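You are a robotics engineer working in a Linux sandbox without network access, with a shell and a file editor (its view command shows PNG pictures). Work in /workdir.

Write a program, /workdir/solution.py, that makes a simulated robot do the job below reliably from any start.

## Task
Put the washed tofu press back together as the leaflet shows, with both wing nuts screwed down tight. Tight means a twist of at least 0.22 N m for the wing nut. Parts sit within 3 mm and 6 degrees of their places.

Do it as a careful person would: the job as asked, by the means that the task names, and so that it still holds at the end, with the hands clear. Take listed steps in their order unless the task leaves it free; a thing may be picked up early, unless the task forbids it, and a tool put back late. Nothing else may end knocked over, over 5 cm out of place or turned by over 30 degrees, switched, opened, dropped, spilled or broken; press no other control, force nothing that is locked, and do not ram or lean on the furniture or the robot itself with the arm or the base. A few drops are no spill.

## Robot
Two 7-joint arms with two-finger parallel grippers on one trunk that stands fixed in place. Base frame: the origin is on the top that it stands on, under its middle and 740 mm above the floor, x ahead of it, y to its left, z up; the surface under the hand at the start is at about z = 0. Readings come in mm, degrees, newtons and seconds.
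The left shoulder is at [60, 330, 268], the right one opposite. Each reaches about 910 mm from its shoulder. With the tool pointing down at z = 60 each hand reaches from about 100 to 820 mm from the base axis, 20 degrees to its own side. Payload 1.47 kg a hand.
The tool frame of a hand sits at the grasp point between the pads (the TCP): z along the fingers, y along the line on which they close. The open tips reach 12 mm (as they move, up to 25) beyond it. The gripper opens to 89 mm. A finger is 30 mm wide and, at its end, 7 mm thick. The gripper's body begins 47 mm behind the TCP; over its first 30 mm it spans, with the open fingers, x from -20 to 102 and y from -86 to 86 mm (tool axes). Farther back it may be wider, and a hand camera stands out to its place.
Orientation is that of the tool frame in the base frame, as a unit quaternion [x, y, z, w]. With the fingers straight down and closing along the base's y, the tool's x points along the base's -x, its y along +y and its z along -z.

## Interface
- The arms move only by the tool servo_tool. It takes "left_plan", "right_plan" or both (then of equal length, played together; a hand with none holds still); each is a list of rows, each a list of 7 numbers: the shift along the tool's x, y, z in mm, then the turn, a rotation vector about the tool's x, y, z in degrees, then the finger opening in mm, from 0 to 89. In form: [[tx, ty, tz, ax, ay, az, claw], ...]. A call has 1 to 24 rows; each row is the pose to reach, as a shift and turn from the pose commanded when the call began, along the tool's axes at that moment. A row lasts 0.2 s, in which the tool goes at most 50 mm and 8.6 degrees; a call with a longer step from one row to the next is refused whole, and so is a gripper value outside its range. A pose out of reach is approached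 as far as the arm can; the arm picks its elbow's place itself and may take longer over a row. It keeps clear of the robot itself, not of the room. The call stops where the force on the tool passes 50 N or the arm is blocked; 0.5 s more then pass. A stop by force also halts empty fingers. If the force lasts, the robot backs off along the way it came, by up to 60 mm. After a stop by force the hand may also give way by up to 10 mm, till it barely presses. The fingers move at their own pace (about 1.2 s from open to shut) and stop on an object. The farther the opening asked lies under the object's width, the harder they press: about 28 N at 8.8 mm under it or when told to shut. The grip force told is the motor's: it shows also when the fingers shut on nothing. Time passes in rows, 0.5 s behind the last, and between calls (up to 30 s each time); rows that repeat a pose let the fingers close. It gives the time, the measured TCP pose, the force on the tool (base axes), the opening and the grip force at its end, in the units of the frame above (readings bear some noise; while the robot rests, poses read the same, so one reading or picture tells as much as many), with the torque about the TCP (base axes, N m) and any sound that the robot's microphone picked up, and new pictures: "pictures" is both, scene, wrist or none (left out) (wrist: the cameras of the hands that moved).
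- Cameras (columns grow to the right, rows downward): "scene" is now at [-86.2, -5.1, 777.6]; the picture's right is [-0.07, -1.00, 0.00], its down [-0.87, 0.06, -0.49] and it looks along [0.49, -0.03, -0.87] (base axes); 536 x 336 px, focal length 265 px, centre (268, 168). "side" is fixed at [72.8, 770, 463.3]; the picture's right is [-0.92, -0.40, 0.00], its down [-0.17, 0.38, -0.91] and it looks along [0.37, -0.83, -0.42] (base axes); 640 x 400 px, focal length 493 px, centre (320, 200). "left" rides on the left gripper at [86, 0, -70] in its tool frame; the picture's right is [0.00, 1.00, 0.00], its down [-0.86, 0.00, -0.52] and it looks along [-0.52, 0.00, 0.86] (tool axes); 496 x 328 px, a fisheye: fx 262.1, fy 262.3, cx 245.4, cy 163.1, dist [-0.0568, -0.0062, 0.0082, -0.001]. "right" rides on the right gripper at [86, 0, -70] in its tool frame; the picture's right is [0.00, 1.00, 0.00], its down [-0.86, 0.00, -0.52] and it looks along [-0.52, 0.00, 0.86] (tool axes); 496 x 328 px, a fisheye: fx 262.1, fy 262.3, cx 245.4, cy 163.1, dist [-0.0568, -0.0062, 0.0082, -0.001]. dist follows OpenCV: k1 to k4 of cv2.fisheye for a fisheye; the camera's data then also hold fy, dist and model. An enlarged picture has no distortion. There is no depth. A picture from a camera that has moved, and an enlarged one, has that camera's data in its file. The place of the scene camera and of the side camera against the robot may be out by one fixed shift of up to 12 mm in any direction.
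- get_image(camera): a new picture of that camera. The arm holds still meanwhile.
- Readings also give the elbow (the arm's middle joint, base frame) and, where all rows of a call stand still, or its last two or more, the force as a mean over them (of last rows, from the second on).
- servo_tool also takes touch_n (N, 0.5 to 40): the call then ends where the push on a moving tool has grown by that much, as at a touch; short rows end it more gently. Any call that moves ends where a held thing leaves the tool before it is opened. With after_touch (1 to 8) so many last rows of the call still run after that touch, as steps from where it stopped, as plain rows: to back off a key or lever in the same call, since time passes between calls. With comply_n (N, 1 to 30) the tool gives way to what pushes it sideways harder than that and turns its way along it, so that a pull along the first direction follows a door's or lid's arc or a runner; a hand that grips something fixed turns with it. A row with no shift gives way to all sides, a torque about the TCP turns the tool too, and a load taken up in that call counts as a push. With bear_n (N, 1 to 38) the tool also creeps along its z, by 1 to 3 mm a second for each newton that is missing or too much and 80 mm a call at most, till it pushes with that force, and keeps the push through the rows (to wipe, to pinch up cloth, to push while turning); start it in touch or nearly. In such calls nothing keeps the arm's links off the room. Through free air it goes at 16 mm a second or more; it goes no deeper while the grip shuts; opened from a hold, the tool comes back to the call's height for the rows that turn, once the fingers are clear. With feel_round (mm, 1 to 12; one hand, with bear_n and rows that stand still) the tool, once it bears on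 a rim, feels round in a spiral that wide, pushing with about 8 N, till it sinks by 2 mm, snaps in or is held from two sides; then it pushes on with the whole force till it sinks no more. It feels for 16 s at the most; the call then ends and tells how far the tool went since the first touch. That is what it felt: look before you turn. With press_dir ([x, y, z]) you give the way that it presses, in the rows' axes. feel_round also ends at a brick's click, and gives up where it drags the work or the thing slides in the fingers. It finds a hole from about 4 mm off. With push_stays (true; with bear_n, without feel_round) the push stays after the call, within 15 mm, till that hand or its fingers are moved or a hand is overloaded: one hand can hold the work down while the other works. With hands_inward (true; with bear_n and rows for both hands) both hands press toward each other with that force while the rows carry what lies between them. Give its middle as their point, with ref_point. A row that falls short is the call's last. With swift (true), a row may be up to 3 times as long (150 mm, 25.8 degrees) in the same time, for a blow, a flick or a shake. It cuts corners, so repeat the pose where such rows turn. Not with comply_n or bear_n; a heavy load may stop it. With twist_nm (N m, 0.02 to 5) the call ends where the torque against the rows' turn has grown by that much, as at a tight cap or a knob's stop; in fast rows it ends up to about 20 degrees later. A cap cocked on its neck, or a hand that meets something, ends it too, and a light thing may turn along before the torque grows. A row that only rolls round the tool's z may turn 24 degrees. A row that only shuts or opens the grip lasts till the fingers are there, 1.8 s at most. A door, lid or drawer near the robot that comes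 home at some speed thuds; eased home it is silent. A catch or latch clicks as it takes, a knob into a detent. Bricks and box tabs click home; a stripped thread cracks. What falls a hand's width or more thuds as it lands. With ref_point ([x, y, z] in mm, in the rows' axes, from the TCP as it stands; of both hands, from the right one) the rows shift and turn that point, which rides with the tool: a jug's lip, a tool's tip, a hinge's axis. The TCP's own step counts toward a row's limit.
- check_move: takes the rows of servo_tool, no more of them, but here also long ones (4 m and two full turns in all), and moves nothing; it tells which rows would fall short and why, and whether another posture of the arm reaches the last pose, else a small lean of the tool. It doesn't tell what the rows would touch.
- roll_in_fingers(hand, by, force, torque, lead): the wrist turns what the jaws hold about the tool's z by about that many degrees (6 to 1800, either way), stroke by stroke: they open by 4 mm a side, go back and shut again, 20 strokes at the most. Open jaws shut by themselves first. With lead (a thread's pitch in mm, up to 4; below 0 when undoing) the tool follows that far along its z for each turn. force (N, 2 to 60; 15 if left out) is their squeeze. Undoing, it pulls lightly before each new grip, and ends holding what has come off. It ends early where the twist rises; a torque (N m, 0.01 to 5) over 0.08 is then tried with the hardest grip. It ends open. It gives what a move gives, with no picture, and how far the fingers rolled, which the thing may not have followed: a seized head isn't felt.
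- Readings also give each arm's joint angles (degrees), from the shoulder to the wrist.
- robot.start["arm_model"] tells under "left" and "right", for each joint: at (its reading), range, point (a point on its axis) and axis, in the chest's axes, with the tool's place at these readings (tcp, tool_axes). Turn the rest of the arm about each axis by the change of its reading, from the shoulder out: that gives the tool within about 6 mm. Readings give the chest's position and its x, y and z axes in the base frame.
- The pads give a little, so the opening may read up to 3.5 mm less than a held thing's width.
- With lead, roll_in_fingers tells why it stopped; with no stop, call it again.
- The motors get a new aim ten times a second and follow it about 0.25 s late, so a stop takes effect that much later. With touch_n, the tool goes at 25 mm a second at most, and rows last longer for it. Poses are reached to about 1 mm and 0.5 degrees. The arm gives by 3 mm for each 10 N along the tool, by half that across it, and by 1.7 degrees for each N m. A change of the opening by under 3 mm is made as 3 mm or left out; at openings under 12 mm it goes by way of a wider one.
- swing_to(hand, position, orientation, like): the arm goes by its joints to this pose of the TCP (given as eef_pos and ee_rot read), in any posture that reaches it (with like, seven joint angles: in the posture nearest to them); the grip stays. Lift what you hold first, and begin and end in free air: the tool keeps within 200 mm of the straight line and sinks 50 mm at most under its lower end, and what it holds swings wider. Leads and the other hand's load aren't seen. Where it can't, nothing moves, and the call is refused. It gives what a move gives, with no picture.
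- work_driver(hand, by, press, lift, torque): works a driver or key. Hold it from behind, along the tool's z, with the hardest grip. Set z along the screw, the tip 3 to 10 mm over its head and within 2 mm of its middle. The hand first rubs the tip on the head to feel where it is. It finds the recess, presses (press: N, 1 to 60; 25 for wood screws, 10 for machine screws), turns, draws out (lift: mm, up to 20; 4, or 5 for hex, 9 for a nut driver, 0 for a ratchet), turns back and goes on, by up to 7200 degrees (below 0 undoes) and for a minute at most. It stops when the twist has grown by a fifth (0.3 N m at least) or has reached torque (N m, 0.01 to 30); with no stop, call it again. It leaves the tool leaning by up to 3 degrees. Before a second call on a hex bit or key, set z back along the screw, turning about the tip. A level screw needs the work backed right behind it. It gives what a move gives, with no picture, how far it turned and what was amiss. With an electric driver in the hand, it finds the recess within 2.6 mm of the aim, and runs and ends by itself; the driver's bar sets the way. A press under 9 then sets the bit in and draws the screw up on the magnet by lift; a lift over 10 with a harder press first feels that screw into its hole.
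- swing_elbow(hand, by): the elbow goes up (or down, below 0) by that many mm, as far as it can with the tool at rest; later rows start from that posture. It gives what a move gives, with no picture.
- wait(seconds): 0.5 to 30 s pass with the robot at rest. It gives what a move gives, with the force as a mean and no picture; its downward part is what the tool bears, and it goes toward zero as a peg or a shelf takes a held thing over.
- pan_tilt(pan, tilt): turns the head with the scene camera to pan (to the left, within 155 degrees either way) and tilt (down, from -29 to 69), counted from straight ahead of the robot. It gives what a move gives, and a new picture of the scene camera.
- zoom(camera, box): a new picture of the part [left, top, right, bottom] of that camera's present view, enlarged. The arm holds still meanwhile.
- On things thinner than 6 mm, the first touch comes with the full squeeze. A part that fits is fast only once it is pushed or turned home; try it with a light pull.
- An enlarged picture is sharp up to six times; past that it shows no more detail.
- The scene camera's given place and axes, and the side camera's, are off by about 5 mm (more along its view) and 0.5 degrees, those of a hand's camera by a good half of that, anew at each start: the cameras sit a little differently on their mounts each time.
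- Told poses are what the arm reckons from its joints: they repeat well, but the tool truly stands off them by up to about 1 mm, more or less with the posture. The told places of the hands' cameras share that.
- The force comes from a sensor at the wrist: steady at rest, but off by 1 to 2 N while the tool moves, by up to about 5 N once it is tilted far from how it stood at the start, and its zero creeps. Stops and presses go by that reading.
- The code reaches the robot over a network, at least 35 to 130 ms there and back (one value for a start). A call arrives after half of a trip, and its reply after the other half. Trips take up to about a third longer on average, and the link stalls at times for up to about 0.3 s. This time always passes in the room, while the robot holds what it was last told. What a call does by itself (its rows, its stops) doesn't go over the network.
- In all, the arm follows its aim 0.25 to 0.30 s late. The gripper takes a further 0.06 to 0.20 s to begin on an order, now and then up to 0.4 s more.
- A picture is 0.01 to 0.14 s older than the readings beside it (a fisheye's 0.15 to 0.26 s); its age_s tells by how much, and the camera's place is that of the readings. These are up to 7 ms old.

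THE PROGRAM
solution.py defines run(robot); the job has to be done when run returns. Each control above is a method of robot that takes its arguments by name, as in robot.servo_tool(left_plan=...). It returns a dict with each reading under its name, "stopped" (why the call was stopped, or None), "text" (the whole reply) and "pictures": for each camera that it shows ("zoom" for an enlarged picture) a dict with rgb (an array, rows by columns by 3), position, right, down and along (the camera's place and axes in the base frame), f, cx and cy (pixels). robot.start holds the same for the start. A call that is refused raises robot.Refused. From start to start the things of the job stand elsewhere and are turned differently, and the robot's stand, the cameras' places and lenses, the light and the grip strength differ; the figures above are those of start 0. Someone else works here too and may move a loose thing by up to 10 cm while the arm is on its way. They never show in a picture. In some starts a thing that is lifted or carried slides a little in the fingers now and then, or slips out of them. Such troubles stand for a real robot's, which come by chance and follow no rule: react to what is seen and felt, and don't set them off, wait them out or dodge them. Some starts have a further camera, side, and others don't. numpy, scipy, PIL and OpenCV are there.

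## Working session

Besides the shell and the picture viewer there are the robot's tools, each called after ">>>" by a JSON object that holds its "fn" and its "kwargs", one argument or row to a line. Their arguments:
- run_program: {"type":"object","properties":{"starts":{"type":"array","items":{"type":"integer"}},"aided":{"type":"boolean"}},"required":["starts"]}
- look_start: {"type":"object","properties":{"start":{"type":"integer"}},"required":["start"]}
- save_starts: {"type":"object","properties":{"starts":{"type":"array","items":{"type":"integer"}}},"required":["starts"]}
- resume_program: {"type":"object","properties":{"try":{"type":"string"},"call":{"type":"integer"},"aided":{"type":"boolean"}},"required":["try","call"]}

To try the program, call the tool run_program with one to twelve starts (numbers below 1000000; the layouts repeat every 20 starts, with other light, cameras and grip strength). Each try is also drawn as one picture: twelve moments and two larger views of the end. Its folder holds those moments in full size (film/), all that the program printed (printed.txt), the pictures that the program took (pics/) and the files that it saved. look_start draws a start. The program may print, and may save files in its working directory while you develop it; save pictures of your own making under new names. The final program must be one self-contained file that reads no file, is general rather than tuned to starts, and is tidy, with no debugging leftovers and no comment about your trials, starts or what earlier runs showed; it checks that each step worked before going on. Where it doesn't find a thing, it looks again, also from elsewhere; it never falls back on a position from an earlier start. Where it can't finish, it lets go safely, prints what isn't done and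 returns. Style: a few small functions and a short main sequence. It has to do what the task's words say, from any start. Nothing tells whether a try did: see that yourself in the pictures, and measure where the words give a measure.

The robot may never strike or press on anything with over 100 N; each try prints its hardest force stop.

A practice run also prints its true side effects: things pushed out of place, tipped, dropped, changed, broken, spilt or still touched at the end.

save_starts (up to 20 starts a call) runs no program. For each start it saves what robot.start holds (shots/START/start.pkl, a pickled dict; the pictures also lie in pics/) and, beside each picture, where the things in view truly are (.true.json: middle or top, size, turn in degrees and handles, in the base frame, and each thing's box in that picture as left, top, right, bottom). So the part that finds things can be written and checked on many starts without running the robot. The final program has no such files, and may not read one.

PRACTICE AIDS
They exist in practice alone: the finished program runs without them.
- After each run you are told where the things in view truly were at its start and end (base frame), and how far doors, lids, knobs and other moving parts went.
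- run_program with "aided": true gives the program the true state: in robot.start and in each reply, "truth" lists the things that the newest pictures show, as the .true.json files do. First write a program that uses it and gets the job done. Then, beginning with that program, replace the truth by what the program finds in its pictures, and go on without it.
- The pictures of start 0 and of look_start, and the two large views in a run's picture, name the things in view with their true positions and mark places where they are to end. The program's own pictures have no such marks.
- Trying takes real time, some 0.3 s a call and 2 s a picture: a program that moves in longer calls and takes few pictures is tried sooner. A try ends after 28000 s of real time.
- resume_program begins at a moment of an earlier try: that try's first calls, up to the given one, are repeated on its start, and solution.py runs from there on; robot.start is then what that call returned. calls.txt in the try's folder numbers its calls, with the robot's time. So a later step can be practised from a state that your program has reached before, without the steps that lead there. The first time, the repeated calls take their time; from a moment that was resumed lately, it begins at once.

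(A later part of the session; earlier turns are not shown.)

View /workdir/runs/002_start1/pics/000_scene.png

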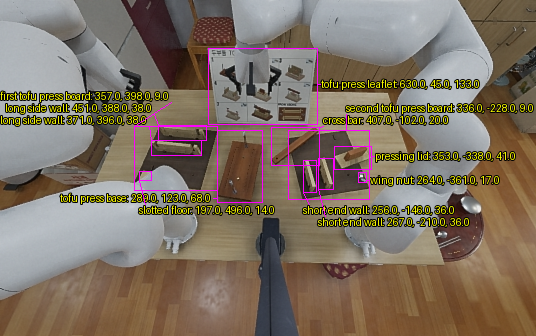

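```bash
cd /workdir; python3 - <<'E'
import json,glob,pickle
import numpy as np, cv2
ims=[]
for s in range(20):
    th={}
    for f in glob.glob(f'shots/{s}/pics/*.true.json'):
        for t in json.load(open(f))['things']:
            th[(t['name'],tuple(t['centre']))]=t
    d=pickle.load(open(f'shots/{s}/start.pkl','rb'))
    print('START',s,list(d['pictures']),d['left_eef_pos'],d['right_eef_pos'],d['head pan, tilt'],d['chest position'], d['pictures']['scene']['position'], d['pictures']['scene']['f'], d['pictures']['left']['f'])
    for k in sorted(th):
        t=th[k]
        print('   ',t['name'][:18].ljust(18),t['centre'],t['size'],t['yaw'],t['tilt'],t['foot_top_z'], {a:b for a,b in t.items() if a not in('name','centre','size','yaw','tilt','foot_top_z','box')} or '')
    ims.append(d['pictures']['scene']['rgb'])
print([i.shape for i in ims])
E
```

```text
START 0 ['scene', 'right', 'left', 'side'] [353.0, 168.5, 348.7] [426.6, -178.1, 266.2] [-3.9, 60.4] [0.1, 0.1, 267.9] [-86.2  -5.1 777.6] 264.6 262.1
    cross bar          [484.0, -462.0, 20.0] [244.0, 28.0, 16.0] 77.0 10 [0.0, 41.0] 
    first tofu press b [348.0, 276.0, 9.0] [270.0, 285.0, 18.0] -92.0 0 [0.0, 18.0] 
    long side wall     [363.0, 275.0, 38.0] [190.0, 12.0, 60.0] -92.0 0 [8.0, 68.0] 
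    long side wall     [443.0, 272.0, 38.0] [190.0, 12.0, 60.0] -92.0 0 [8.0, 68.0] 
    pressing lid       [382.0, -452.0, 41.0] [138.0, 60.0, 66.0] -103.0 0 [8.0, 74.0] 
    second tofu press  [357.0, -357.0, 9.0] [270.0, 285.0, 18.0] -90.0 0 [0.0, 18.0] 
    short end wall     [292.0, -326.0, 36.0] [112.0, 12.0, 55.0] 0.0 0 [8.0, 63.0] 
    short end wall     [292.0, -261.0, 36.0] [112.0, 12.0, 55.0] 0.0 0 [8.0, 63.0] 
    slotted floor      [187.0, 252.0, 11.0] [138.0, 58.0, 12.0] 85.0 9 [0.0, 22.0] 
    tofu press base    [351.0, -34.0, 68.0] [250.0, 130.0, 136.0] 34.0 0 [0.0, 136.0] 
    tofu press leaflet [622.0, -40.0, 133.0] [420.0, 193.0, 265.0] -90.0 0 [0.0, 265.0] 
    wing nut           [172.0, 116.0, 9.0] [43.0, 18.0, 22.0] 171.0 90 [0.0, 18.0] 
    wing nut           [246.0, -458.0, 17.0] [43.0, 18.0, 22.0] 178.0 90 [1.0, 32.0] 
START 1 ['scene', 'right', 'left', 'side'] [333.1, 413.6, 349.1] [459.1, 62.9, 271.5] [1.2, 63.0] [0.0, 0.0, 268.2] [-89.8   1.4 774.3] 206.7 262.1
    cross bar          [407.0, -102.0, 20.0] [244.0, 28.0, 16.0] 130.0 6 [0.0, 40.0] 
    first tofu press b [357.0, 398.0, 9.0] [270.0, 285.0, 18.0] -96.0 0 [0.0, 18.0] 
    long side wall     [371.0, 396.0, 38.0] [190.0, 12.0, 60.0] -96.0 0 [8.0, 68.0] 
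    long side wall     [451.0, 388.0, 38.0] [190.0, 12.0, 60.0] -96.0 0 [8.0, 68.0] 
    pressing lid       [353.0, -338.0, 41.0] [138.0, 60.0, 66.0] -68.0 0 [8.0, 74.0] 
    second tofu press  [336.0, -228.0, 9.0] [270.0, 285.0, 18.0] -80.0 0 [0.0, 18.0] 
    short end wall     [256.0, -146.0, 36.0] [112.0, 12.0, 55.0] 10.0 0 [8.0, 63.0] 
    short end wall     [267.0, -210.0, 36.0] [112.0, 12.0, 55.0] 10.0 0 [8.0, 63.0] 
    slotted floor      [197.0, 496.0, 14.0] [138.0, 58.0, 12.0] 169.0 7 [0.0, 29.0] 
    tofu press base    [289.0, 123.0, 68.0] [250.0, 130.0, 136.0] -8.0 0 [0.0, 136.0] 
    tofu press leaflet [630.0, 45.0, 133.0] [420.0, 193.0, 265.0] -90.0 0 [0.0, 265.0] 
    wing nut           [200.0, 403.0, 9.0] [43.0, 18.0, 22.0] -27.0 90 [-7.0, 24.0] 
    wing nut           [264.0, -361.0, 17.0] [43.0, 18.0, 22.0] 5.0 90 [8.0, 26.0] 
START 2 ['scene', 'right', 'left', 'side'] [352.0, 300.2, 339.1] [389.6, -37.5, 289.2] [1.3, 64.8] [-0.0, 0.1, 268.0] [-92.5   1.5 772.1] 259.7 262.1
    cross bar          [413.0, -274.0, 24.0] [244.0, 28.0, 16.0] -77.0 0 [16.0, 32.0] 
    first tofu press b [323.0, 266.0, 9.0] [270.0, 285.0, 18.0] -87.0 0 [0.0, 18.0] 
    long side wall     [338.0, 267.0, 38.0] [190.0, 12.0, 60.0] -87.0 0 [8.0, 68.0] 
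    long side wall     [418.0, 271.0, 38.0] [190.0, 12.0, 60.0] -87.0 0 [8.0, 68.0] 
    pressing lid       [342.0, -368.0, 41.0] [138.0, 60.0, 66.0] 113.0 0 [8.0, 74.0] 
    second tofu press  [304.0, -298.0, 9.0] [270.0, 285.0, 18.0] -77.0 0 [0.0, 18.0] 
    short end wall     [220.0, -220.0, 36.0] [112.0, 12.0, 55.0] 13.0 0 [8.0, 63.0] 
    short end wall     [234.0, -284.0, 36.0] [112.0, 12.0, 55.0] 13.0 0 [8.0, 63.0] 
    slotted floor      [246.0, 369.0, 19.0] [138.0, 58.0, 12.0] -98.0 10 [0.0, 37.0] 
    tofu press base    [297.0, -13.0, 68.0] [250.0, 130.0, 136.0] 158.0 0 [0.0, 136.0] 
    tofu press leaflet [585.0, 10.0, 133.0] [420.0, 193.0, 265.0] -90.0 0 [0.0, 265.0] 
    wing nut           [57.0, 227.0, 9.0] [43.0, 18.0, 22.0] -156.0 90 [0.0, 18.0] 
    wing nut           [226.0, -350.0, 17.0] [43.0, 18.0, 22.0] -30.0 90 [8.0, 26.0] 
START 3 ['scene', 'right', 'left', 'side'] [435.6, 392.3, 328.8] [462.9, 2.6, 330.4] [11.1, 60.5] [-0.1, 0.1, 267.9] [-87.7  14.2 777.4] 272.9 262.1
    cross bar          [430.0, -246.0, 24.0] [244.0, 28.0, 16.0] -80.0 0 [16.0, 32.0] 
    first tofu press b [363.0, 391.0, 9.0] [270.0, 285.0, 18.0] -90.0 0 [0.0, 18.0] 
    long side wall     [378.0, 391.0, 38.0] [190.0, 12.0, 60.0] -90.0 0 [8.0, 68.0] 
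    long side wall     [458.0, 392.0, 38.0] [190.0, 12.0, 60.0] -90.0 0 [8.0, 68.0] 
    pressing lid       [370.0, -313.0, 41.0] [138.0, 60.0, 66.0] -80.0 0 [8.0, 74.0] 
    second tofu press  [320.0, -266.0, 9.0] [270.0, 285.0, 18.0] -80.0 0 [0.0, 18.0] 
    short end wall     [239.0, -184.0, 36.0] [112.0, 12.0, 55.0] 10.0 0 [8.0, 63.0] 
    short end wall     [251.0, -248.0, 36.0] [112.0, 12.0, 55.0] 10.0 0 [8.0, 63.0] 
    slotted floor      [263.0, 462.0, 22.0] [138.0, 58.0, 12.0] -112.0 0 [16.0, 28.0] 
    tofu press base    [300.0, 59.0, 68.0] [250.0, 130.0, 136.0] -79.0 0 [0.0, 136.0] 
    tofu press leaflet [631.0, 51.0, 133.0] [420.0, 193.0, 265.0] -90.0 0 [0.0, 265.0] 
    wing nut           [254.0, 324.0, 17.0] [43.0, 18.0, 22.0] -38.0 90 [8.0, 26.0] 
    wing nut           [262.0, -322.0, 17.0] [43.0, 18.0, 22.0] 121.0 90 [8.0, 26.0] 
START 4 ['scene', 'right', 'left', 'side'] [426.3, 478.6, 308.7] [454.2, 88.5, 249.6] [12.2, 62.6] [0.0, -0.1, 268.0] [-90.9  15.  774.8] 214.0 262.1
    cross bar          [405.0, -185.0, 24.0] [244.0, 28.0, 16.0] -78.0 0 [16.0, 32.0] 
    first tofu press b [311.0, 416.0, 9.0] [270.0, 285.0, 18.0] -89.0 0 [0.0, 18.0] 
    long side wall     [326.0, 417.0, 38.0] [190.0, 12.0, 60.0] -89.0 0 [8.0, 68.0] 
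    long side wall     [406.0, 418.0, 38.0] [190.0, 12.0, 60.0] -89.0 0 [8.0, 68.0] 
    pressing lid       [302.0, -236.0, 41.0] [138.0, 60.0, 66.0] 20.0 0 [8.0, 74.0] 
    second tofu press  [296.0, -207.0, 9.0] [270.0, 285.0, 18.0] -78.0 0 [0.0, 18.0] 
    short end wall     [213.0, -127.0, 36.0] [112.0, 12.0, 55.0] 12.0 0 [8.0, 63.0] 
    short end wall     [226.0, -191.0, 36.0] [112.0, 12.0, 55.0] 12.0 0 [8.0, 63.0] 
    slotted floor      [172.0, 516.0, 17.0] [138.0, 58.0, 12.0] -175.0 9 [0.0, 34.0] 
    tofu press base    [246.0, 120.0, 68.0] [250.0, 130.0, 136.0] -3.0 0 [0.0, 136.0] 
    tofu press leaflet [582.0, 116.0, 133.0] [420.0, 193.0, 265.0] -92.0 0 [0.0, 265.0] 
    wing nut           [192.0, 292.0, 17.0] [43.0, 18.0, 22.0] 78.0 90 [8.0, 26.0] 
    wing nut           [238.0, -325.0, 17.0] [43.0, 18.0, 22.0] 58.0 90 [8.0, 26.0] 
START 5 ['scene', 'right', 'left', 'side'] [408.1, 455.3, 261.1] [460.9, 40.2, 246.4] [5.3, 64.3] [0.1, 0.0, 268.1] [-92.    6.3 772.7] 266.4 262.1
    cross bar          [434.0, -245.0, 24.0] [244.0, 28.0, 16.0] -77.0 0 [16.0, 32.0] 
    first tofu press b [370.0, 359.0, 9.0] [270.0, 285.0, 18.0] -87.0 0 [0.0, 18.0] 
    long side wall     [385.0, 360.0, 38.0] [190.0, 12.0, 60.0] -87.0 0 [8.0, 68.0] 
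    long side wall     [465.0, 365.0, 38.0] [190.0, 12.0, 60.0] -87.0 0 [8.0, 68.0] 
    pressing lid       [378.0, -352.0, 41.0] [138.0, 60.0, 66.0] 90.0 0 [8.0, 74.0] 
    second tofu press  [325.0, -270.0, 9.0] [270.0, 285.0, 18.0] -77.0 0 [0.0, 18.0] 
    short end wall     [240.0, -192.0, 36.0] [112.0, 12.0, 55.0] 13.0 0 [8.0, 63.0] 
    short end wall     [254.0, -256.0, 36.0] [112.0, 12.0, 55.0] 13.0 0 [8.0, 63.0] 
    slotted floor      [269.0, 491.0, 16.0] [138.0, 58.0, 12.0] -91.0 8 [0.0, 31.0] 
    tofu press base    [269.0, 76.0, 68.0] [250.0, 130.0, 136.0] 173.0 0 [0.0, 136.0] 
    tofu press leaflet [634.0, 30.0, 133.0] [420.0, 193.0, 265.0] -90.0 0 [0.0, 265.0] 
    wing nut           [79.0, 231.0, 9.0] [43.0, 18.0, 22.0] -3.0 90 [0.0, 18.0] 
    wing nut           [248.0, -336.0, 17.0] [43.0, 18.0, 22.0] -172.0 90 [8.0, 26.0] 
START 6 ['scene', 'right', 'left', 'side'] [433.4, 507.1, 351.0] [462.2, -19.7, 249.1] [1.5, 61.7] [-0.1, 0.2, 268.2] [-88.    1.9 775.8] 215.1 262.1
    cross bar          [452.0, -232.0, 24.0] [244.0, 28.0, 16.0] -93.0 0 [16.0, 32.0] 
    first tofu press b [353.0, 349.0, 9.0] [270.0, 285.0, 18.0] -93.0 0 [0.0, 18.0] 
    long side wall     [368.0, 348.0, 38.0] [190.0, 12.0, 60.0] -93.0 0 [8.0, 68.0] 
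    long side wall     [448.0, 343.0, 38.0] [190.0, 12.0, 60.0] -93.0 0 [8.0, 68.0] 
    pressing lid       [353.0, -346.0, 41.0] [138.0, 60.0, 66.0] -101.0 0 [8.0, 74.0] 
    second tofu press  [340.0, -225.0, 9.0] [270.0, 285.0, 18.0] -93.0 0 [0.0, 18.0] 
    short end wall     [277.0, -191.0, 36.0] [112.0, 12.0, 55.0] -3.0 0 [8.0, 63.0] 
    short end wall     [281.0, -126.0, 36.0] [112.0, 12.0, 55.0] -3.0 0 [8.0, 63.0] 
    slotted floor      [223.0, 389.0, 17.0] [138.0, 58.0, 12.0] 43.0 9 [0.0, 34.0] 
    tofu press base    [277.0, 52.0, 68.0] [250.0, 130.0, 136.0] 156.0 0 [0.0, 136.0] 
    tofu press leaflet [623.0, 61.0, 133.0] [420.0, 193.0, 265.0] -90.0 0 [0.0, 265.0] 
    wing nut           [174.0, 276.0, 9.0] [43.0, 18.0, 22.0] -161.0 90 [0.0, 18.0] 
    wing nut           [241.0, -335.0, 17.0] [43.0, 18.0, 22.0] -145.0 90 [8.0, 26.0] 
START 7 ['scene', 'right', 'left', 'side'] [430.6, 168.1, 281.1] [374.7, -113.5, 307.4] [1.3, 62.7] [-0.0, 0.1, 268.0] [-89.3   1.6 774.8] 209.7 262.1
    cross bar          [458.0, -321.0, 24.0] [244.0, 28.0, 16.0] -86.0 0 [16.0, 32.0] 
    first tofu press b [324.0, 223.0, 9.0] [270.0, 285.0, 18.0] -99.0 0 [0.0, 18.0] 
    long side wall     [339.0, 220.0, 38.0] [190.0, 12.0, 60.0] -99.0 0 [8.0, 68.0] 
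    long side wall     [418.0, 208.0, 38.0] [190.0, 12.0, 60.0] -99.0 0 [8.0, 68.0] 
    pressing lid       [390.0, -381.0, 41.0] [138.0, 60.0, 66.0] -86.0 0 [8.0, 74.0] 
    second tofu press  [346.0, -329.0, 9.0] [270.0, 285.0, 18.0] -86.0 0 [0.0, 18.0] 
    short end wall     [275.0, -239.0, 36.0] [112.0, 12.0, 55.0] 4.0 0 [8.0, 63.0] 
    short end wall     [279.0, -303.0, 36.0] [112.0, 12.0, 55.0] 4.0 0 [8.0, 63.0] 
    slotted floor      [271.0, 262.0, 21.0] [138.0, 58.0, 12.0] -93.0 11 [8.0, 34.0] 
    tofu press base    [359.0, -56.0, 68.0] [250.0, 130.0, 136.0] -1.0 0 [0.0, 136.0] 
    tofu press leaflet [620.0, -40.0, 133.0] [420.0, 193.0, 265.0] -90.0 0 [0.0, 265.0] 
    wing nut           [91.0, 145.0, 9.0] [43.0, 18.0, 22.0] 155.0 90 [0.0, 18.0] 
    wing nut           [255.0, -431.0, 17.0] [43.0, 18.0, 22.0] -91.0 90 [8.0, 26.0] 
START 8 ['scene', 'right', 'left', 'side'] [407.9, 494.0, 267.1] [539.5, -9.1, 246.7] [13.8, 61.9] [0.0, -0.0, 267.9] [-90.3  17.1 775.7] 225.0 262.1
    cross bar          [477.0, -234.0, 24.0] [244.0, 28.0, 16.0] 91.0 0 [16.0, 32.0] 
    first tofu press b [356.0, 324.0, 9.0] [270.0, 285.0, 18.0] -85.0 0 [0.0, 18.0] 
    long side wall     [371.0, 326.0, 38.0] [190.0, 12.0, 60.0] -85.0 0 [8.0, 68.0] 
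    long side wall     [451.0, 332.0, 38.0] [190.0, 12.0, 60.0] -85.0 0 [8.0, 68.0] 
    pressing lid       [406.0, -230.0, 41.0] [138.0, 60.0, 66.0] 93.0 0 [8.0, 74.0] 
    second tofu press  [358.0, -246.0, 9.0] [270.0, 285.0, 18.0] -88.0 0 [0.0, 18.0] 
    short end wall     [289.0, -154.0, 36.0] [112.0, 12.0, 55.0] 2.0 0 [8.0, 63.0] 
    short end wall     [292.0, -219.0, 36.0] [112.0, 12.0, 55.0] 2.0 0 [8.0, 63.0] 
    slotted floor      [285.0, 273.0, 23.0] [138.0, 58.0, 12.0] -116.0 1 [16.0, 29.0] 
    tofu press base    [270.0, 38.0, 68.0] [250.0, 130.0, 136.0] 165.0 0 [0.0, 136.0] 
    tofu press leaflet [626.0, 60.0, 133.0] [420.0, 193.0, 265.0] -90.0 0 [0.0, 265.0] 
    wing nut           [209.0, 431.0, 17.0] [43.0, 18.0, 22.0] -86.0 90 [8.0, 26.0] 
    wing nut           [302.0, -265.0, 17.0] [43.0, 18.0, 22.0] -33.0 90 [8.0, 26.0] 
START 9 ['scene', 'right', 'left', 'side'] [338.1, 449.9, 356.0] [462.8, -9.1, 319.7] [-1.5, 62.1] [-0.1, -0.1, 267.9] [-88.6  -1.9 775.4] 216.2 262.1
    cross bar          [466.0, -242.0, 24.0] [244.0, 28.0, 16.0] -87.0 0 [16.0, 32.0] 
    first tofu press b [352.0, 381.0, 9.0] [270.0, 285.0, 18.0] -85.0 0 [0.0, 18.0] 
    long side wall     [367.0, 382.0, 38.0] [190.0, 12.0, 60.0] -85.0 0 [8.0, 68.0] 
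    long side wall     [447.0, 389.0, 38.0] [190.0, 12.0, 60.0] -85.0 0 [8.0, 68.0] 
    pressing lid       [363.0, -374.0, 41.0] [138.0, 60.0, 66.0] -70.0 0 [8.0, 74.0] 
    second tofu press  [354.0, -248.0, 9.0] [270.0, 285.0, 18.0] -87.0 0 [0.0, 18.0] 
    short end wall     [284.0, -157.0, 36.0] [112.0, 12.0, 55.0] 3.0 0 [8.0, 63.0] 
    short end wall     [287.0, -222.0, 36.0] [112.0, 12.0, 55.0] 3.0 0 [8.0, 63.0] 
    slotted floor      [254.0, 307.0, 21.0] [138.0, 58.0, 12.0] 61.0 9 [5.0, 37.0] 
    tofu press base    [256.0, 57.0, 68.0] [250.0, 130.0, 136.0] 104.0 0 [0.0, 136.0] 
    tofu press leaflet [619.0, 89.0, 133.0] [420.0, 193.0, 265.0] -90.0 0 [0.0, 265.0] 
    wing nut           [150.0, -141.0, 9.0] [43.0, 18.0, 22.0] -81.0 90 [0.0, 18.0] 
    wing nut           [213.0, 402.0, 17.0] [43.0, 18.0, 22.0] 100.0 90 [8.0, 26.0] 
START 10 ['scene', 'right', 'left', 'side'] [359.6, 333.9, 319.9] [462.0, 27.2, 281.5] [13.8, 61.2] [0.0, 0.0, 268.0] [-89.3  17.4 776.6] 208.3 262.1
    cross bar          [397.0, -297.0, 24.0] [244.0, 28.0, 16.0] -102.0 0 [16.0, 32.0] 
    first tofu press b [309.0, 364.0, 9.0] [270.0, 285.0, 18.0] -88.0 0 [0.0, 18.0] 
    long side wall     [324.0, 364.0, 38.0] [190.0, 12.0, 60.0] -88.0 0 [8.0, 68.0] 
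    long side wall     [404.0, 367.0, 38.0] [190.0, 12.0, 60.0] -88.0 0 [8.0, 68.0] 
    pressing lid       [314.0, -336.0, 41.0] [138.0, 60.0, 66.0] -102.0 0 [8.0, 74.0] 
    second tofu press  [287.0, -273.0, 9.0] [270.0, 285.0, 18.0] -102.0 0 [0.0, 18.0] 
    short end wall     [230.0, -230.0, 36.0] [112.0, 12.0, 55.0] -12.0 0 [8.0, 63.0] 
    short end wall     [244.0, -167.0, 36.0] [112.0, 12.0, 55.0] -12.0 0 [8.0, 63.0] 
    slotted floor      [207.0, 443.0, 22.0] [138.0, 58.0, 12.0] 27.0 0 [16.0, 28.0] 
    tofu press base    [308.0, 66.0, 68.0] [250.0, 130.0, 136.0] -119.0 0 [0.0, 136.0] 
    tofu press leaflet [576.0, 80.0, 133.0] [420.0, 193.0, 265.0] -92.0 0 [0.0, 265.0] 
    wing nut           [199.0, -274.0, 17.0] [43.0, 18.0, 22.0] -159.0 90 [8.0, 26.0] 
    wing nut           [254.0, 290.0, 17.0] [43.0, 18.0, 22.0] -45.0 90 [8.0, 26.0] 
START 11 ['scene', 'right', 'left', 'side'] [423.9, 480.3, 298.8] [462.2, -22.7, 308.9] [8.9, 59.6] [-0.1, 0.0, 268.0] [-85.9  11.7 778.6] 235.1 262.1
    cross bar          [474.0, -137.0, 21.0] [244.0, 28.0, 16.0] 99.0 6 [0.0, 43.0] 
    first tofu press b [356.0, 395.0, 9.0] [270.0, 285.0, 18.0] -89.0 0 [0.0, 18.0] 
    long side wall     [371.0, 395.0, 38.0] [190.0, 12.0, 60.0] -89.0 0 [8.0, 68.0] 
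    long side wall     [451.0, 397.0, 38.0] [190.0, 12.0, 60.0] -89.0 0 [8.0, 68.0] 
    pressing lid       [416.0, -338.0, 41.0] [138.0, 60.0, 66.0] -38.0 0 [8.0, 74.0] 
    second tofu press  [360.0, -235.0, 9.0] [270.0, 285.0, 18.0] -90.0 0 [0.0, 18.0] 
    short end wall     [295.0, -205.0, 36.0] [112.0, 12.0, 55.0] 0.0 0 [8.0, 63.0] 
    short end wall     [295.0, -140.0, 36.0] [112.0, 12.0, 55.0] 0.0 0 [8.0, 63.0] 
    slotted floor      [219.0, 465.0, 17.0] [138.0, 58.0, 12.0] -163.0 9 [0.0, 34.0] 
    tofu press base    [345.0, 61.0, 68.0] [250.0, 130.0, 136.0] -98.0 0 [0.0, 136.0] 
    tofu press leaflet [635.0, 60.0, 133.0] [420.0, 193.0, 265.0] -90.0 0 [0.0, 265.0] 
    wing nut           [201.0, 331.0, 8.0] [43.0, 18.0, 22.0] -120.0 126 [-6.0, 22.0] 
    wing nut           [283.0, -359.0, 17.0] [43.0, 18.0, 22.0] 124.0 90 [8.0, 26.0] 
START 12 ['scene', 'right', 'left', 'side'] [353.2, 169.0, 321.9] [367.3, -136.4, 313.4] [-4.4, 61.4] [-0.1, -0.1, 268.0] [-87.8  -5.6 776.3] 253.0 262.1
    cross bar          [455.0, -347.0, 24.0] [244.0, 28.0, 16.0] -89.0 0 [16.0, 32.0] 
    first tofu press b [368.0, 254.0, 9.0] [270.0, 285.0, 18.0] -91.0 0 [0.0, 18.0] 
    long side wall     [383.0, 254.0, 38.0] [190.0, 12.0, 60.0] -91.0 0 [8.0, 68.0] 
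    long side wall     [463.0, 253.0, 38.0] [190.0, 12.0, 60.0] -91.0 0 [8.0, 68.0] 
    pressing lid       [385.0, -404.0, 41.0] [138.0, 60.0, 66.0] -89.0 0 [8.0, 74.0] 
    second tofu press  [343.0, -350.0, 9.0] [270.0, 285.0, 18.0] -89.0 0 [0.0, 18.0] 
    short end wall     [276.0, -257.0, 36.0] [112.0, 12.0, 55.0] 1.0 0 [8.0, 63.0] 
    short end wall     [278.0, -322.0, 36.0] [112.0, 12.0, 55.0] 1.0 0 [8.0, 63.0] 
    slotted floor      [272.0, 392.0, 16.0] [138.0, 58.0, 12.0] -107.0 8 [0.0, 32.0] 
    tofu press base    [388.0, -44.0, 68.0] [250.0, 130.0, 136.0] -87.0 0 [0.0, 136.0] 
    tofu press leaflet [635.0, -40.0, 133.0] [420.0, 193.0, 265.0] -90.0 0 [0.0, 265.0] 
    wing nut           [163.0, 175.0, 9.0] [43.0, 18.0, 22.0] 179.0 90 [0.0, 18.0] 
    wing nut           [246.0, -473.0, 17.0] [43.0, 18.0, 22.0] -43.0 90 [8.0, 26.0] 
START 13 ['scene', 'right', 'left', 'side'] [413.2, 209.0, 318.1] [432.2, -166.2, 251.7] [-7.2, 61.7] [0.1, -0.1, 267.9] [-88.5  -9.  775.9] 255.2 262.1
    cross bar          [509.0, -345.0, 16.0] [244.0, 28.0, 16.0] -21.0 4 [0.0, 31.0] 
    first tofu press b [371.0, 260.0, 9.0] [270.0, 285.0, 18.0] -89.0 0 [0.0, 18.0] 
    long side wall     [386.0, 260.0, 38.0] [190.0, 12.0, 60.0] -89.0 0 [8.0, 68.0] 
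    long side wall     [466.0, 261.0, 38.0] [190.0, 12.0, 60.0] -89.0 0 [8.0, 68.0] 
    pressing lid       [397.0, -475.0, 41.0] [138.0, 60.0, 66.0] 90.0 0 [8.0, 74.0] 
    second tofu press  [359.0, -353.0, 9.0] [270.0, 285.0, 18.0] -94.0 0 [0.0, 18.0] 
    short end wall     [296.0, -318.0, 36.0] [112.0, 12.0, 55.0] -4.0 0 [8.0, 63.0] 
    short end wall     [301.0, -253.0, 36.0] [112.0, 12.0, 55.0] -4.0 0 [8.0, 63.0] 
    slotted floor      [239.0, 220.0, 17.0] [138.0, 58.0, 12.0] -113.0 11 [0.0, 33.0] 
    tofu press base    [373.0, -41.0, 68.0] [250.0, 130.0, 136.0] -134.0 0 [0.0, 136.0] 
    tofu press leaflet [635.0, -40.0, 133.0] [420.0, 193.0, 265.0] -90.0 0 [0.0, 265.0] 
    wing nut           [119.0, 221.0, 9.0] [43.0, 18.0, 22.0] 101.0 90 [0.0, 18.0] 
    wing nut           [237.0, -474.0, 17.0] [43.0, 18.0, 22.0] -72.0 90 [8.0, 26.0] 
START 14 ['scene', 'right', 'left', 'side'] [380.2, 264.0, 326.7] [389.2, -42.8, 337.8] [12.4, 61.1] [-0.1, 0.1, 267.9] [-88.7  15.7 776.7] 259.1 262.1
    cross bar          [478.0, -241.0, 24.0] [244.0, 28.0, 16.0] -90.0 0 [16.0, 32.0] 
    first tofu press b [374.0, 312.0, 9.0] [270.0, 285.0, 18.0] -91.0 0 [0.0, 18.0] 
    long side wall     [389.0, 312.0, 38.0] [190.0, 12.0, 60.0] -91.0 0 [8.0, 68.0] 
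    long side wall     [469.0, 311.0, 38.0] [190.0, 12.0, 60.0] -91.0 0 [8.0, 68.0] 
    pressing lid       [406.0, -295.0, 41.0] [138.0, 60.0, 66.0] -90.0 0 [8.0, 74.0] 
    second tofu press  [366.0, -240.0, 9.0] [270.0, 285.0, 18.0] -90.0 0 [0.0, 18.0] 
    short end wall     [301.0, -210.0, 36.0] [112.0, 12.0, 55.0] 0.0 0 [8.0, 63.0] 
    short end wall     [302.0, -145.0, 36.0] [112.0, 12.0, 55.0] 0.0 0 [8.0, 63.0] 
    slotted floor      [297.0, 433.0, 17.0] [138.0, 58.0, 12.0] -138.0 9 [0.0, 34.0] 
    tofu press base    [305.0, 1.0, 68.0] [250.0, 130.0, 136.0] -170.0 0 [0.0, 136.0] 
    tofu press leaflet [637.0, 19.0, 133.0] [420.0, 193.0, 265.0] -90.0 0 [0.0, 265.0] 
    wing nut           [181.0, 275.0, 9.0] [43.0, 18.0, 22.0] 83.0 90 [0.0, 18.0] 
    wing nut           [250.0, -301.0, 17.0] [43.0, 18.0, 22.0] -107.0 90 [8.0, 26.0] 
START 15 ['scene', 'right', 'left', 'side'] [394.0, 414.6, 344.0] [461.9, 25.6, 291.2] [20.1, 60.5] [-0.1, -0.1, 268.0] [-90.8  25.3 777.5] 200.1 262.1
    cross bar          [443.0, -226.0, 24.0] [244.0, 28.0, 16.0] -97.0 0 [16.0, 32.0] 
    first tofu press b [357.0, 438.0, 9.0] [270.0, 285.0, 18.0] -101.0 0 [0.0, 18.0] 
    long side wall     [372.0, 435.0, 38.0] [190.0, 12.0, 60.0] -101.0 0 [8.0, 68.0] 
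    long side wall     [450.0, 419.0, 38.0] [190.0, 12.0, 60.0] -101.0 0 [8.0, 68.0] 
    pressing lid       [365.0, -272.0, 41.0] [138.0, 60.0, 66.0] -97.0 0 [8.0, 74.0] 
    second tofu press  [332.0, -212.0, 9.0] [270.0, 285.0, 18.0] -97.0 0 [0.0, 18.0] 
    short end wall     [271.0, -175.0, 36.0] [112.0, 12.0, 55.0] -7.0 0 [8.0, 63.0] 
    short end wall     [279.0, -110.0, 36.0] [112.0, 12.0, 55.0] -7.0 0 [8.0, 63.0] 
    slotted floor      [224.0, 529.0, 16.0] [138.0, 58.0, 12.0] 172.0 8 [0.0, 32.0] 
    tofu press base    [345.0, 108.0, 68.0] [250.0, 130.0, 136.0] -161.0 0 [0.0, 136.0] 
    tofu press leaflet [604.0, 39.0, 133.0] [420.0, 193.0, 265.0] -90.0 0 [0.0, 265.0] 
    wing nut           [166.0, 322.0, 9.0] [43.0, 18.0, 22.0] 28.0 90 [0.0, 18.0] 
    wing nut           [252.0, -287.0, 17.0] [43.0, 18.0, 22.0] 151.0 90 [8.0, 26.0] 
START 16 ['scene', 'right', 'left', 'side'] [391.3, 247.4, 304.9] [439.2, -146.1, 294.2] [-1.6, 63.4] [0.0, -0.1, 268.0] [-90.4  -1.9 773.8] 215.6 262.1
    cross bar          [541.0, -412.0, 8.0] [244.0, 28.0, 16.0] -87.0 180 [0.0, 16.0] 
    first tofu press b [363.0, 297.0, 9.0] [270.0, 285.0, 18.0] -89.0 0 [0.0, 18.0] 
    long side wall     [378.0, 297.0, 38.0] [190.0, 12.0, 60.0] -89.0 0 [8.0, 68.0] 
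    long side wall     [458.0, 299.0, 38.0] [190.0, 12.0, 60.0] -89.0 0 [8.0, 68.0] 
    pressing lid       [392.0, -430.0, 41.0] [138.0, 60.0, 66.0] -87.0 0 [8.0, 74.0] 
    second tofu press  [350.0, -377.0, 9.0] [270.0, 285.0, 18.0] -87.0 0 [0.0, 18.0] 
    short end wall     [280.0, -286.0, 36.0] [112.0, 12.0, 55.0] 3.0 0 [8.0, 63.0] 
    short end wall     [283.0, -351.0, 36.0] [112.0, 12.0, 55.0] 3.0 0 [8.0, 63.0] 
    slotted floor      [240.0, 199.0, 17.0] [138.0, 58.0, 12.0] 31.0 9 [0.0, 34.0] 
    tofu press base    [325.0, -53.0, 68.0] [250.0, 130.0, 136.0] 164.0 0 [0.0, 136.0] 
    tofu press leaflet [632.0, -5.0, 133.0] [420.0, 193.0, 265.0] -89.0 0 [0.0, 265.0] 
    wing nut           [90.0, 237.0, 9.0] [43.0, 18.0, 22.0] -118.0 90 [0.0, 18.0] 
    wing nut           [243.0, -474.0, 17.0] [43.0, 18.0, 22.0] 97.0 90 [8.0, 26.0] 
START 17 ['scene', 'right', 'left', 'side'] [424.1, 324.1, 275.9] [386.1, -66.4, 314.9] [-5.7, 62.4] [-0.0, -0.1, 268.2] [-89.3  -7.1 775. ] 266.5 262.1
    cross bar          [468.0, -374.0, 24.0] [244.0, 28.0, 16.0] -95.0 0 [16.0, 32.0] 
    first tofu press b [361.0, 268.0, 9.0] [270.0, 285.0, 18.0] -91.0 0 [0.0, 18.0] 
    long side wall     [376.0, 268.0, 38.0] [190.0, 12.0, 60.0] -91.0 0 [8.0, 68.0] 
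    long side wall     [456.0, 266.0, 38.0] [190.0, 12.0, 60.0] -91.0 0 [8.0, 68.0] 
    pressing lid       [385.0, -456.0, 41.0] [138.0, 60.0, 66.0] -83.0 0 [8.0, 74.0] 
    second tofu press  [357.0, -364.0, 9.0] [270.0, 285.0, 18.0] -95.0 0 [0.0, 18.0] 
    short end wall     [295.0, -329.0, 36.0] [112.0, 12.0, 55.0] -5.0 0 [8.0, 63.0] 
    short end wall     [300.0, -264.0, 36.0] [112.0, 12.0, 55.0] -5.0 0 [8.0, 63.0] 
    slotted floor      [277.0, 310.0, 22.0] [138.0, 58.0, 12.0] -91.0 0 [16.0, 28.0] 
    tofu press base    [285.0, -41.0, 68.0] [250.0, 130.0, 136.0] -138.0 0 [0.0, 136.0] 
    tofu press leaflet [631.0, -23.0, 133.0] [420.0, 193.0, 265.0] -91.0 0 [0.0, 265.0] 
    wing nut           [225.0, 372.0, 17.0] [43.0, 18.0, 22.0] 94.0 90 [8.0, 26.0] 
    wing nut           [266.0, -418.0, 17.0] [43.0, 18.0, 22.0] -49.0 90 [1.0, 32.0] 
START 18 ['scene', 'right', 'left', 'side'] [338.2, 195.9, 349.1] [454.4, -88.1, 279.9] [-11.7, 61.3] [0.0, -0.1, 268.2] [-88.9 -14.8 776.4] 229.1 262.1
    cross bar          [484.0, -435.0, 19.0] [244.0, 28.0, 16.0] -90.0 5 [0.0, 39.0] 
    first tofu press b [348.0, 246.0, 9.0] [270.0, 285.0, 18.0] -83.0 0 [0.0, 18.0] 
    long side wall     [363.0, 248.0, 38.0] [190.0, 12.0, 60.0] -83.0 0 [8.0, 68.0] 
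    long side wall     [443.0, 258.0, 38.0] [190.0, 12.0, 60.0] -83.0 0 [8.0, 68.0] 
    pressing lid       [404.0, -375.0, 41.0] [138.0, 60.0, 66.0] -84.0 0 [8.0, 74.0] 
    second tofu press  [358.0, -325.0, 9.0] [270.0, 285.0, 18.0] -84.0 0 [0.0, 18.0] 
    short end wall     [283.0, -237.0, 36.0] [112.0, 12.0, 55.0] 6.0 0 [8.0, 63.0] 
    short end wall     [290.0, -302.0, 36.0] [112.0, 12.0, 55.0] 6.0 0 [8.0, 63.0] 
    slotted floor      [259.0, 275.0, 22.0] [138.0, 58.0, 12.0] -83.0 0 [16.0, 28.0] 
    tofu press base    [297.0, -31.0, 68.0] [250.0, 130.0, 136.0] -18.0 0 [0.0, 136.0] 
    tofu press leaflet [631.0, -62.0, 133.0] [420.0, 193.0, 265.0] -90.0 0 [0.0, 265.0] 
    wing nut           [177.0, 219.0, 9.0] [43.0, 18.0, 22.0] 135.0 90 [0.0, 18.0] 
    wing nut           [304.0, -378.0, 17.0] [43.0, 18.0, 22.0] -64.0 90 [8.0, 26.0] 
START 19 ['scene', 'right', 'left', 'side'] [371.9, 535.9, 316.3] [461.0, 39.6, 258.3] [1.3, 63.8] [0.1, -0.1, 267.9] [-91.1   1.5 773.3] 204.9 262.1
    cross bar          [471.0, -193.0, 24.0] [244.0, 28.0, 16.0] -88.0 0 [16.0, 32.0] 
    first tofu press b [357.0, 387.0, 9.0] [270.0, 285.0, 18.0] -80.0 0 [0.0, 18.0] 
    long side wall     [371.0, 390.0, 38.0] [190.0, 12.0, 60.0] -80.0 0 [8.0, 68.0] 
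    long side wall     [450.0, 403.0, 38.0] [190.0, 12.0, 60.0] -80.0 0 [8.0, 68.0] 
    pressing lid       [386.0, -310.0, 41.0] [138.0, 60.0, 66.0] 66.0 0 [8.0, 74.0] 
    second tofu press  [359.0, -197.0, 9.0] [270.0, 285.0, 18.0] -88.0 0 [0.0, 18.0] 
    short end wall     [291.0, -105.0, 36.0] [112.0, 12.0, 55.0] 2.0 0 [8.0, 63.0] 
    short end wall     [293.0, -170.0, 36.0] [112.0, 12.0, 55.0] 2.0 0 [8.0, 63.0] 
    slotted floor      [184.0, 454.0, 15.0] [138.0, 58.0, 12.0] 6.0 8 [0.0, 30.0] 
    tofu press base    [270.0, 72.0, 68.0] [250.0, 130.0, 136.0] 171.0 0 [0.0, 136.0] 
    tofu press leaflet [635.0, 60.0, 133.0] [420.0, 193.0, 265.0] -90.0 0 [0.0, 265.0] 
    wing nut           [220.0, 373.0, 17.0] [43.0, 18.0, 22.0] 24.0 90 [8.0, 26.0] 
    wing nut           [240.0, -298.0, 17.0] [43.0, 18.0, 22.0] 146.0 90 [8.0, 26.0] 
[(336, 536, 3), (336, 536, 3), (336, 536, 3), (336, 536, 3), (336, 536, 3), (336, 536, 3), (336, 536, 3), (336, 536, 3), (336, 536, 3), (336, 536, 3), (336, 536, 3), (336, 536, 3), (336, 536, 3), (336, 536, 3), (336, 536, 3), (336, 536, 3), (336, 536, 3), (336, 536, 3), (336, 536, 3), (336, 536, 3)]
```

```bash
cd /workdir; cat > solution.py <<'E'
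import numpy as np, pickle, os
from PIL import Image
def run(robot):
    print(os.getcwd())
    def z(cam, box, name):
        r = robot.zoom(camera=cam, box=box)
        p = r['pictures']['zoom']
        print(name, {k:(v if k!='rgb' else v.shape) for k,v in p.items()}, r['text'])
        Image.fromarray(p['rgb']).save(name+'.png')
    z('scene',[180,25,340,130],'leaf')
    z('scene',[190,45,270,95],'leafA')
    z('scene',[250,45,330,95],'leafB')
    z('scene',[190,80,270,130],'leafC')
    z('scene',[250,80,330,130],'leafD')
    z('scene',[200,115,340,210],'base')
    z('scene',[100,125,240,235],'board1')
    z('scene',[300,105,440,210],'board2')
    z('side',[280,140,440,260],'sbase')
    z('side',[160,230,340,370],'slong')
    z('side',[320,120,480,210],'sb2')
    z('side',[340,270,480,400],'sfloor')
    z('side',[405,270,465,310],'snut')
E
```

```text
(no output)
```

>>> {"fn": "run_program", "kwargs": {
  "starts": [0],
  "aided": true
}}

```text
start 0: the program ran to its end; ended at 3 s after 13 calls; force stops 0; side effects: none; picture: runs/003_start0/film.png
truly, at the start (base frame, mm): tofu press base middle [351.0, -34.0, 68.0], turned 34.0 degrees; slotted floor middle [187.0, 252.0, 11.0], turned 85.0 degrees; long side wall middle [363.0, 275.0, 38.0], turned -92.0 degrees; short end wall middle [292.0, -261.0, 36.0], turned 0.0 degrees; long side wall middle [443.0, 272.0, 38.0], turned -92.0 degrees; short end wall middle [292.0, -326.0, 36.0], turned 0.0 degrees; pressing lid middle [382.0, -452.0, 41.0], turned -103.0 degrees; cross bar middle [484.0, -462.0, 20.0], turned 77.0 degrees; wing nut middle [172.0, 116.0, 9.0], turned 171.0 degrees; wing nut middle [246.0, -458.0, 17.0], turned 178.0 degrees; tofu press leaflet middle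 [622.0, -40.0, 133.0], turned -90.0 degrees; second tofu press board middle [357.0, -357.0, 9.0], turned -90.0 degrees; first tofu press board middle [348.0, 276.0, 9.0], turned -92.0 degrees
truly, at the end (base frame, mm): tofu press base middle [351.0, -34.0, 68.0], turned 34.0 degrees; slotted floor middle [187.0, 252.0, 11.0], turned 85.0 degrees; long side wall middle [363.0, 275.0, 38.0], turned -92.0 degrees; short end wall middle [292.0, -261.0, 36.0], turned 0.0 degrees; long side wall middle [443.0, 272.0, 38.0], turned -92.0 degrees; short end wall middle [292.0, -326.0, 36.0], turned 0.0 degrees; pressing lid middle [382.0, -452.0, 41.0], turned -103.0 degrees; cross bar middle [484.0, -462.0, 20.0], turned 77.0 degrees; wing nut middle [172.0, 116.0, 9.0], turned 171.0 degrees; wing nut middle [246.0, -458.0, 17.0], turned 178.0 degrees; tofu press leaflet middle [622.0, -40.0, 133.0], turned -90.0 degrees; second tofu press board middle [357.0, -357.0, 9.0], turned -90.0 degrees; first tofu press board middle [348.0, 276.0, 9.0], turned -92.0 degrees
 536, 3)} 6.70 times; it has an f, cx and cy of its own
base {'position': array([-86.2,  -5.1, 777.6]), 'right': array([-0.0685, -0.9976,  0.    ]), 'down': array([-0.867 ,  0.0596, -0.4947]), 'along': array([ 0.4935, -0.0339, -0.8691]), 'f': 936.0, 'cx': 260.9, 'cy': 187.5, 'age_s': 0.025, 'rgb': (336, 536, 3)} 3.54 times; it has an f, cx and cy of its own
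board1 {'position': array([-86.2,  -5.1, 777.6]), 'right': array([-0.0685, -0.9976,  0.    ]), 'down': array([-0.867 ,  0.0596, -0.4947]), 'along': array([ 0.4935, -0.0339, -0.8691]), 'f': 808.3, 'cx': 567.3, 'cy': 131.3, 'age_s': 0.052, 'rgb': (336, 536, 3)} 3.05 times; it has an f, cx and cy of its own
board2 {'position': array([-86.2,  -5.1, 777.6]), 'right': array([-0.0685, -0.9976,  0.    ]), 'down': array([-0.867 ,  0.0596, -0.4947]), 'along': array([ 0.4935, -0.0339, -0.8691]), 'f': 846.8, 'cx': -58.4, 'cy': 201.6, 'age_s': 0.048, 'rgb': (336, 536, 3)} 3.20 times; it has an f, cx and cy of its own
sbase {'position': array([ 72.8, 770. , 463.3]), 'right': array([-0.9155, -0.4024,  0.    ]), 'down': array([-0.1691,  0.3848, -0.9074]), 'along': array([ 0.3651, -0.8307, -0.4203]), 'f': 1644.1, 'cx': 186.7, 'cy': 200.0, 'age_s': 0.068, 'rgb': (400, 640, 3)} 3.33 times; it has an f, cx and cy of its own
slong {'position': array([ 72.8, 770. , 463.3]), 'right': array([-0.9155, -0.4024,  0.    ]), 'down': array([-0.1691,  0.3848, -0.9074]), 'along': array([ 0.3651, -0.8307, -0.4203]), 'f': 1409.2, 'cx': 520.0, 'cy': -85.7, 'age_s': 0.061, 'rgb': (400, 640, 3)} 2.86 times; it has an f, cx and cy of its own
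sb2 {'position': array([ 72.8, 770. , 463.3]), 'right': array([-0.9155, -0.4024,  0.    ]), 'down': array([-0.1691,  0.3848, -0.9074]), 'along': array([ 0.3651, -0.8307, -0.4203]), 'f': 1972.9, 'cx': 0.0, 'cy': 340.0, 'age_s': 0.054, 'rgb': (400, 640, 3)} 4.00 times; it has an f, cx and cy of its own
sfloor {'position': array([ 72.8, 770. , 463.3]), 'right': array([-0.9155, -0.4024,  0.    ]), 'down': array([-0.1691,  0.3848, -0.9074]), 'along': array([ 0.3651, -0.8307, -0.4203]), 'f': 1517.6, 'cx': 43.1, 'cy': -215.4, 'age_s': 0.114, 'rgb': (400, 640, 3)} 3.08 times; it has an f, cx and cy of its own
snut {'position': array([ 72.8, 770. , 463.3]), 'right': array([-0.9155, -0.4024,  0.    ]), 'down': array([-0.1691,  0.3848, -0.9074]), 'along': array([ 0.3651, -0.8307, -0.4203]), 'f': 4932.3, 'cx': -830.0, 'cy': -700.0, 'age_s': 0.07, 'rgb': (400, 640, 3)} 10.00 times; it has an f, cx and cy of its own
```

```bash
cd /workdir; ls -R runs/003_start0 | head -80; cat runs/003_start0/calls.txt; head -c 600 runs/003_start0/printed.txt
```

```text
runs/003_start0:
base.png
board1.png
board2.png
calls.txt
film
film.png
leaf.png
leafA.png
leafB.png
leafC.png
leafD.png
pics
printed.txt
sb2.png
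sbase.png
sfloor.png
slong.png
snut.png
solution.py

runs/003_start0/film:
00_0s.png
01_0s.png
02_0s.png
03_0s.png
04_0s.png
05_0s.png
06_3s.png
07_3s.png
08_3s.png
09_3s.png
10_3s.png
11_3s.png

runs/003_start0/pics:
000_left.json
000_left.png
000_right.json
000_right.png
000_scene.json
000_scene.png
000_side.json
000_side.png
001_zoom.json
001_zoom.png
002_zoom.json
002_zoom.png
003_zoom.json
003_zoom.png
004_zoom.json
004_zoom.png
005_zoom.json
005_zoom.png
006_zoom.json
006_zoom.png
007_zoom.json
007_zoom.png
008_zoom.json
008_zoom.png
009_zoom.json
009_zoom.png
010_zoom.json
010_zoom.png
011_zoom.json
011_zoom.png
012_zoom.json
012_zoom.png
013_zoom.json
013_zoom.png
1 0.1 s zoom
2 0.3 s zoom
3 0.6 s zoom
4 0.9 s zoom
5 1.1 s zoom
6 1.4 s zoom
7 1.6 s zoom
8 1.9 s zoom
9 2.1 s zoom
10 2.4 s zoom
11 2.6 s zoom
12 2.9 s zoom
13 3.2 s zoom
/workdir/runs/003_start0
leaf {'position': array([-86.2,  -5.1, 777.6]), 'right': array([-0.0685, -0.9976,  0.    ]), 'down': array([-0.867 ,  0.0596, -0.4947]), 'along': array([ 0.4935, -0.0339, -0.8691]), 'f': 846.8, 'cx': 293.6, 'cy': 457.6, 'age_s': 0.027, 'rgb': (336, 536, 3)} 3.20 times; it has an f, cx and cy of its own
leafA {'position': array([-86.2,  -5.1, 777.6]), 'right': array([-0.0685, -0.9976,  0.    ]), 'down': array([-0.867 ,  0.0596, -0.4947]), 'along': array([ 0.4935, -0.0339, -0.8691]), 'f': 1773.0, 'cx': 522.6, 'cy': 824.6, 'age_s': 0.046, 'rgb': (336, 536, 3)} 6.70 times;
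```

```bash
cd /workdir; mkdir -p tmp dev; cat > dev/mont.py <<'E'
import sys, cv2, numpy as np
def mont(files, out, cols=2, scale=1.0):
    ims=[cv2.imread(f) if isinstance(f,str) else f for f in files]
    ims=[cv2.resize(i,None,fx=scale,fy=scale,interpolation=cv2.INTER_CUBIC if scale>1 else cv2.INTER_AREA) for i in ims]
    h=max(i.shape[0] for i in ims); w=max(i.shape[1] for i in ims)
    rows=(len(ims)+cols-1)//cols
    M=np.zeros((rows*h,cols*w,3),np.uint8)
    for k,i in enumerate(ims):
        M[(k//cols)*h:(k//cols)*h+i.shape[0],(k%cols)*w:(k%cols)*w+i.shape[1]]=i
    cv2.imwrite(out,M)
if __name__=='__main__':
    mont(sys.argv[4:],sys.argv[1],int(sys.argv[2]),float(sys.argv[3]))
E
cd runs/003_start0; python3 ../../dev/mont.py ../../tmp/a.png 2 1.5 leafA.png leafB.png leafC.png leafD.png;  python3 ../../dev/mont.py ../../tmp/b.png 2 1.5 leaf.png base.png board1.png board2.png;  python3 ../../dev/mont.py ../../tmp/c.png 2 1.2 sbase.png slong.png sb2.png sfloor.png snut.png
```

```text
(no output)
```

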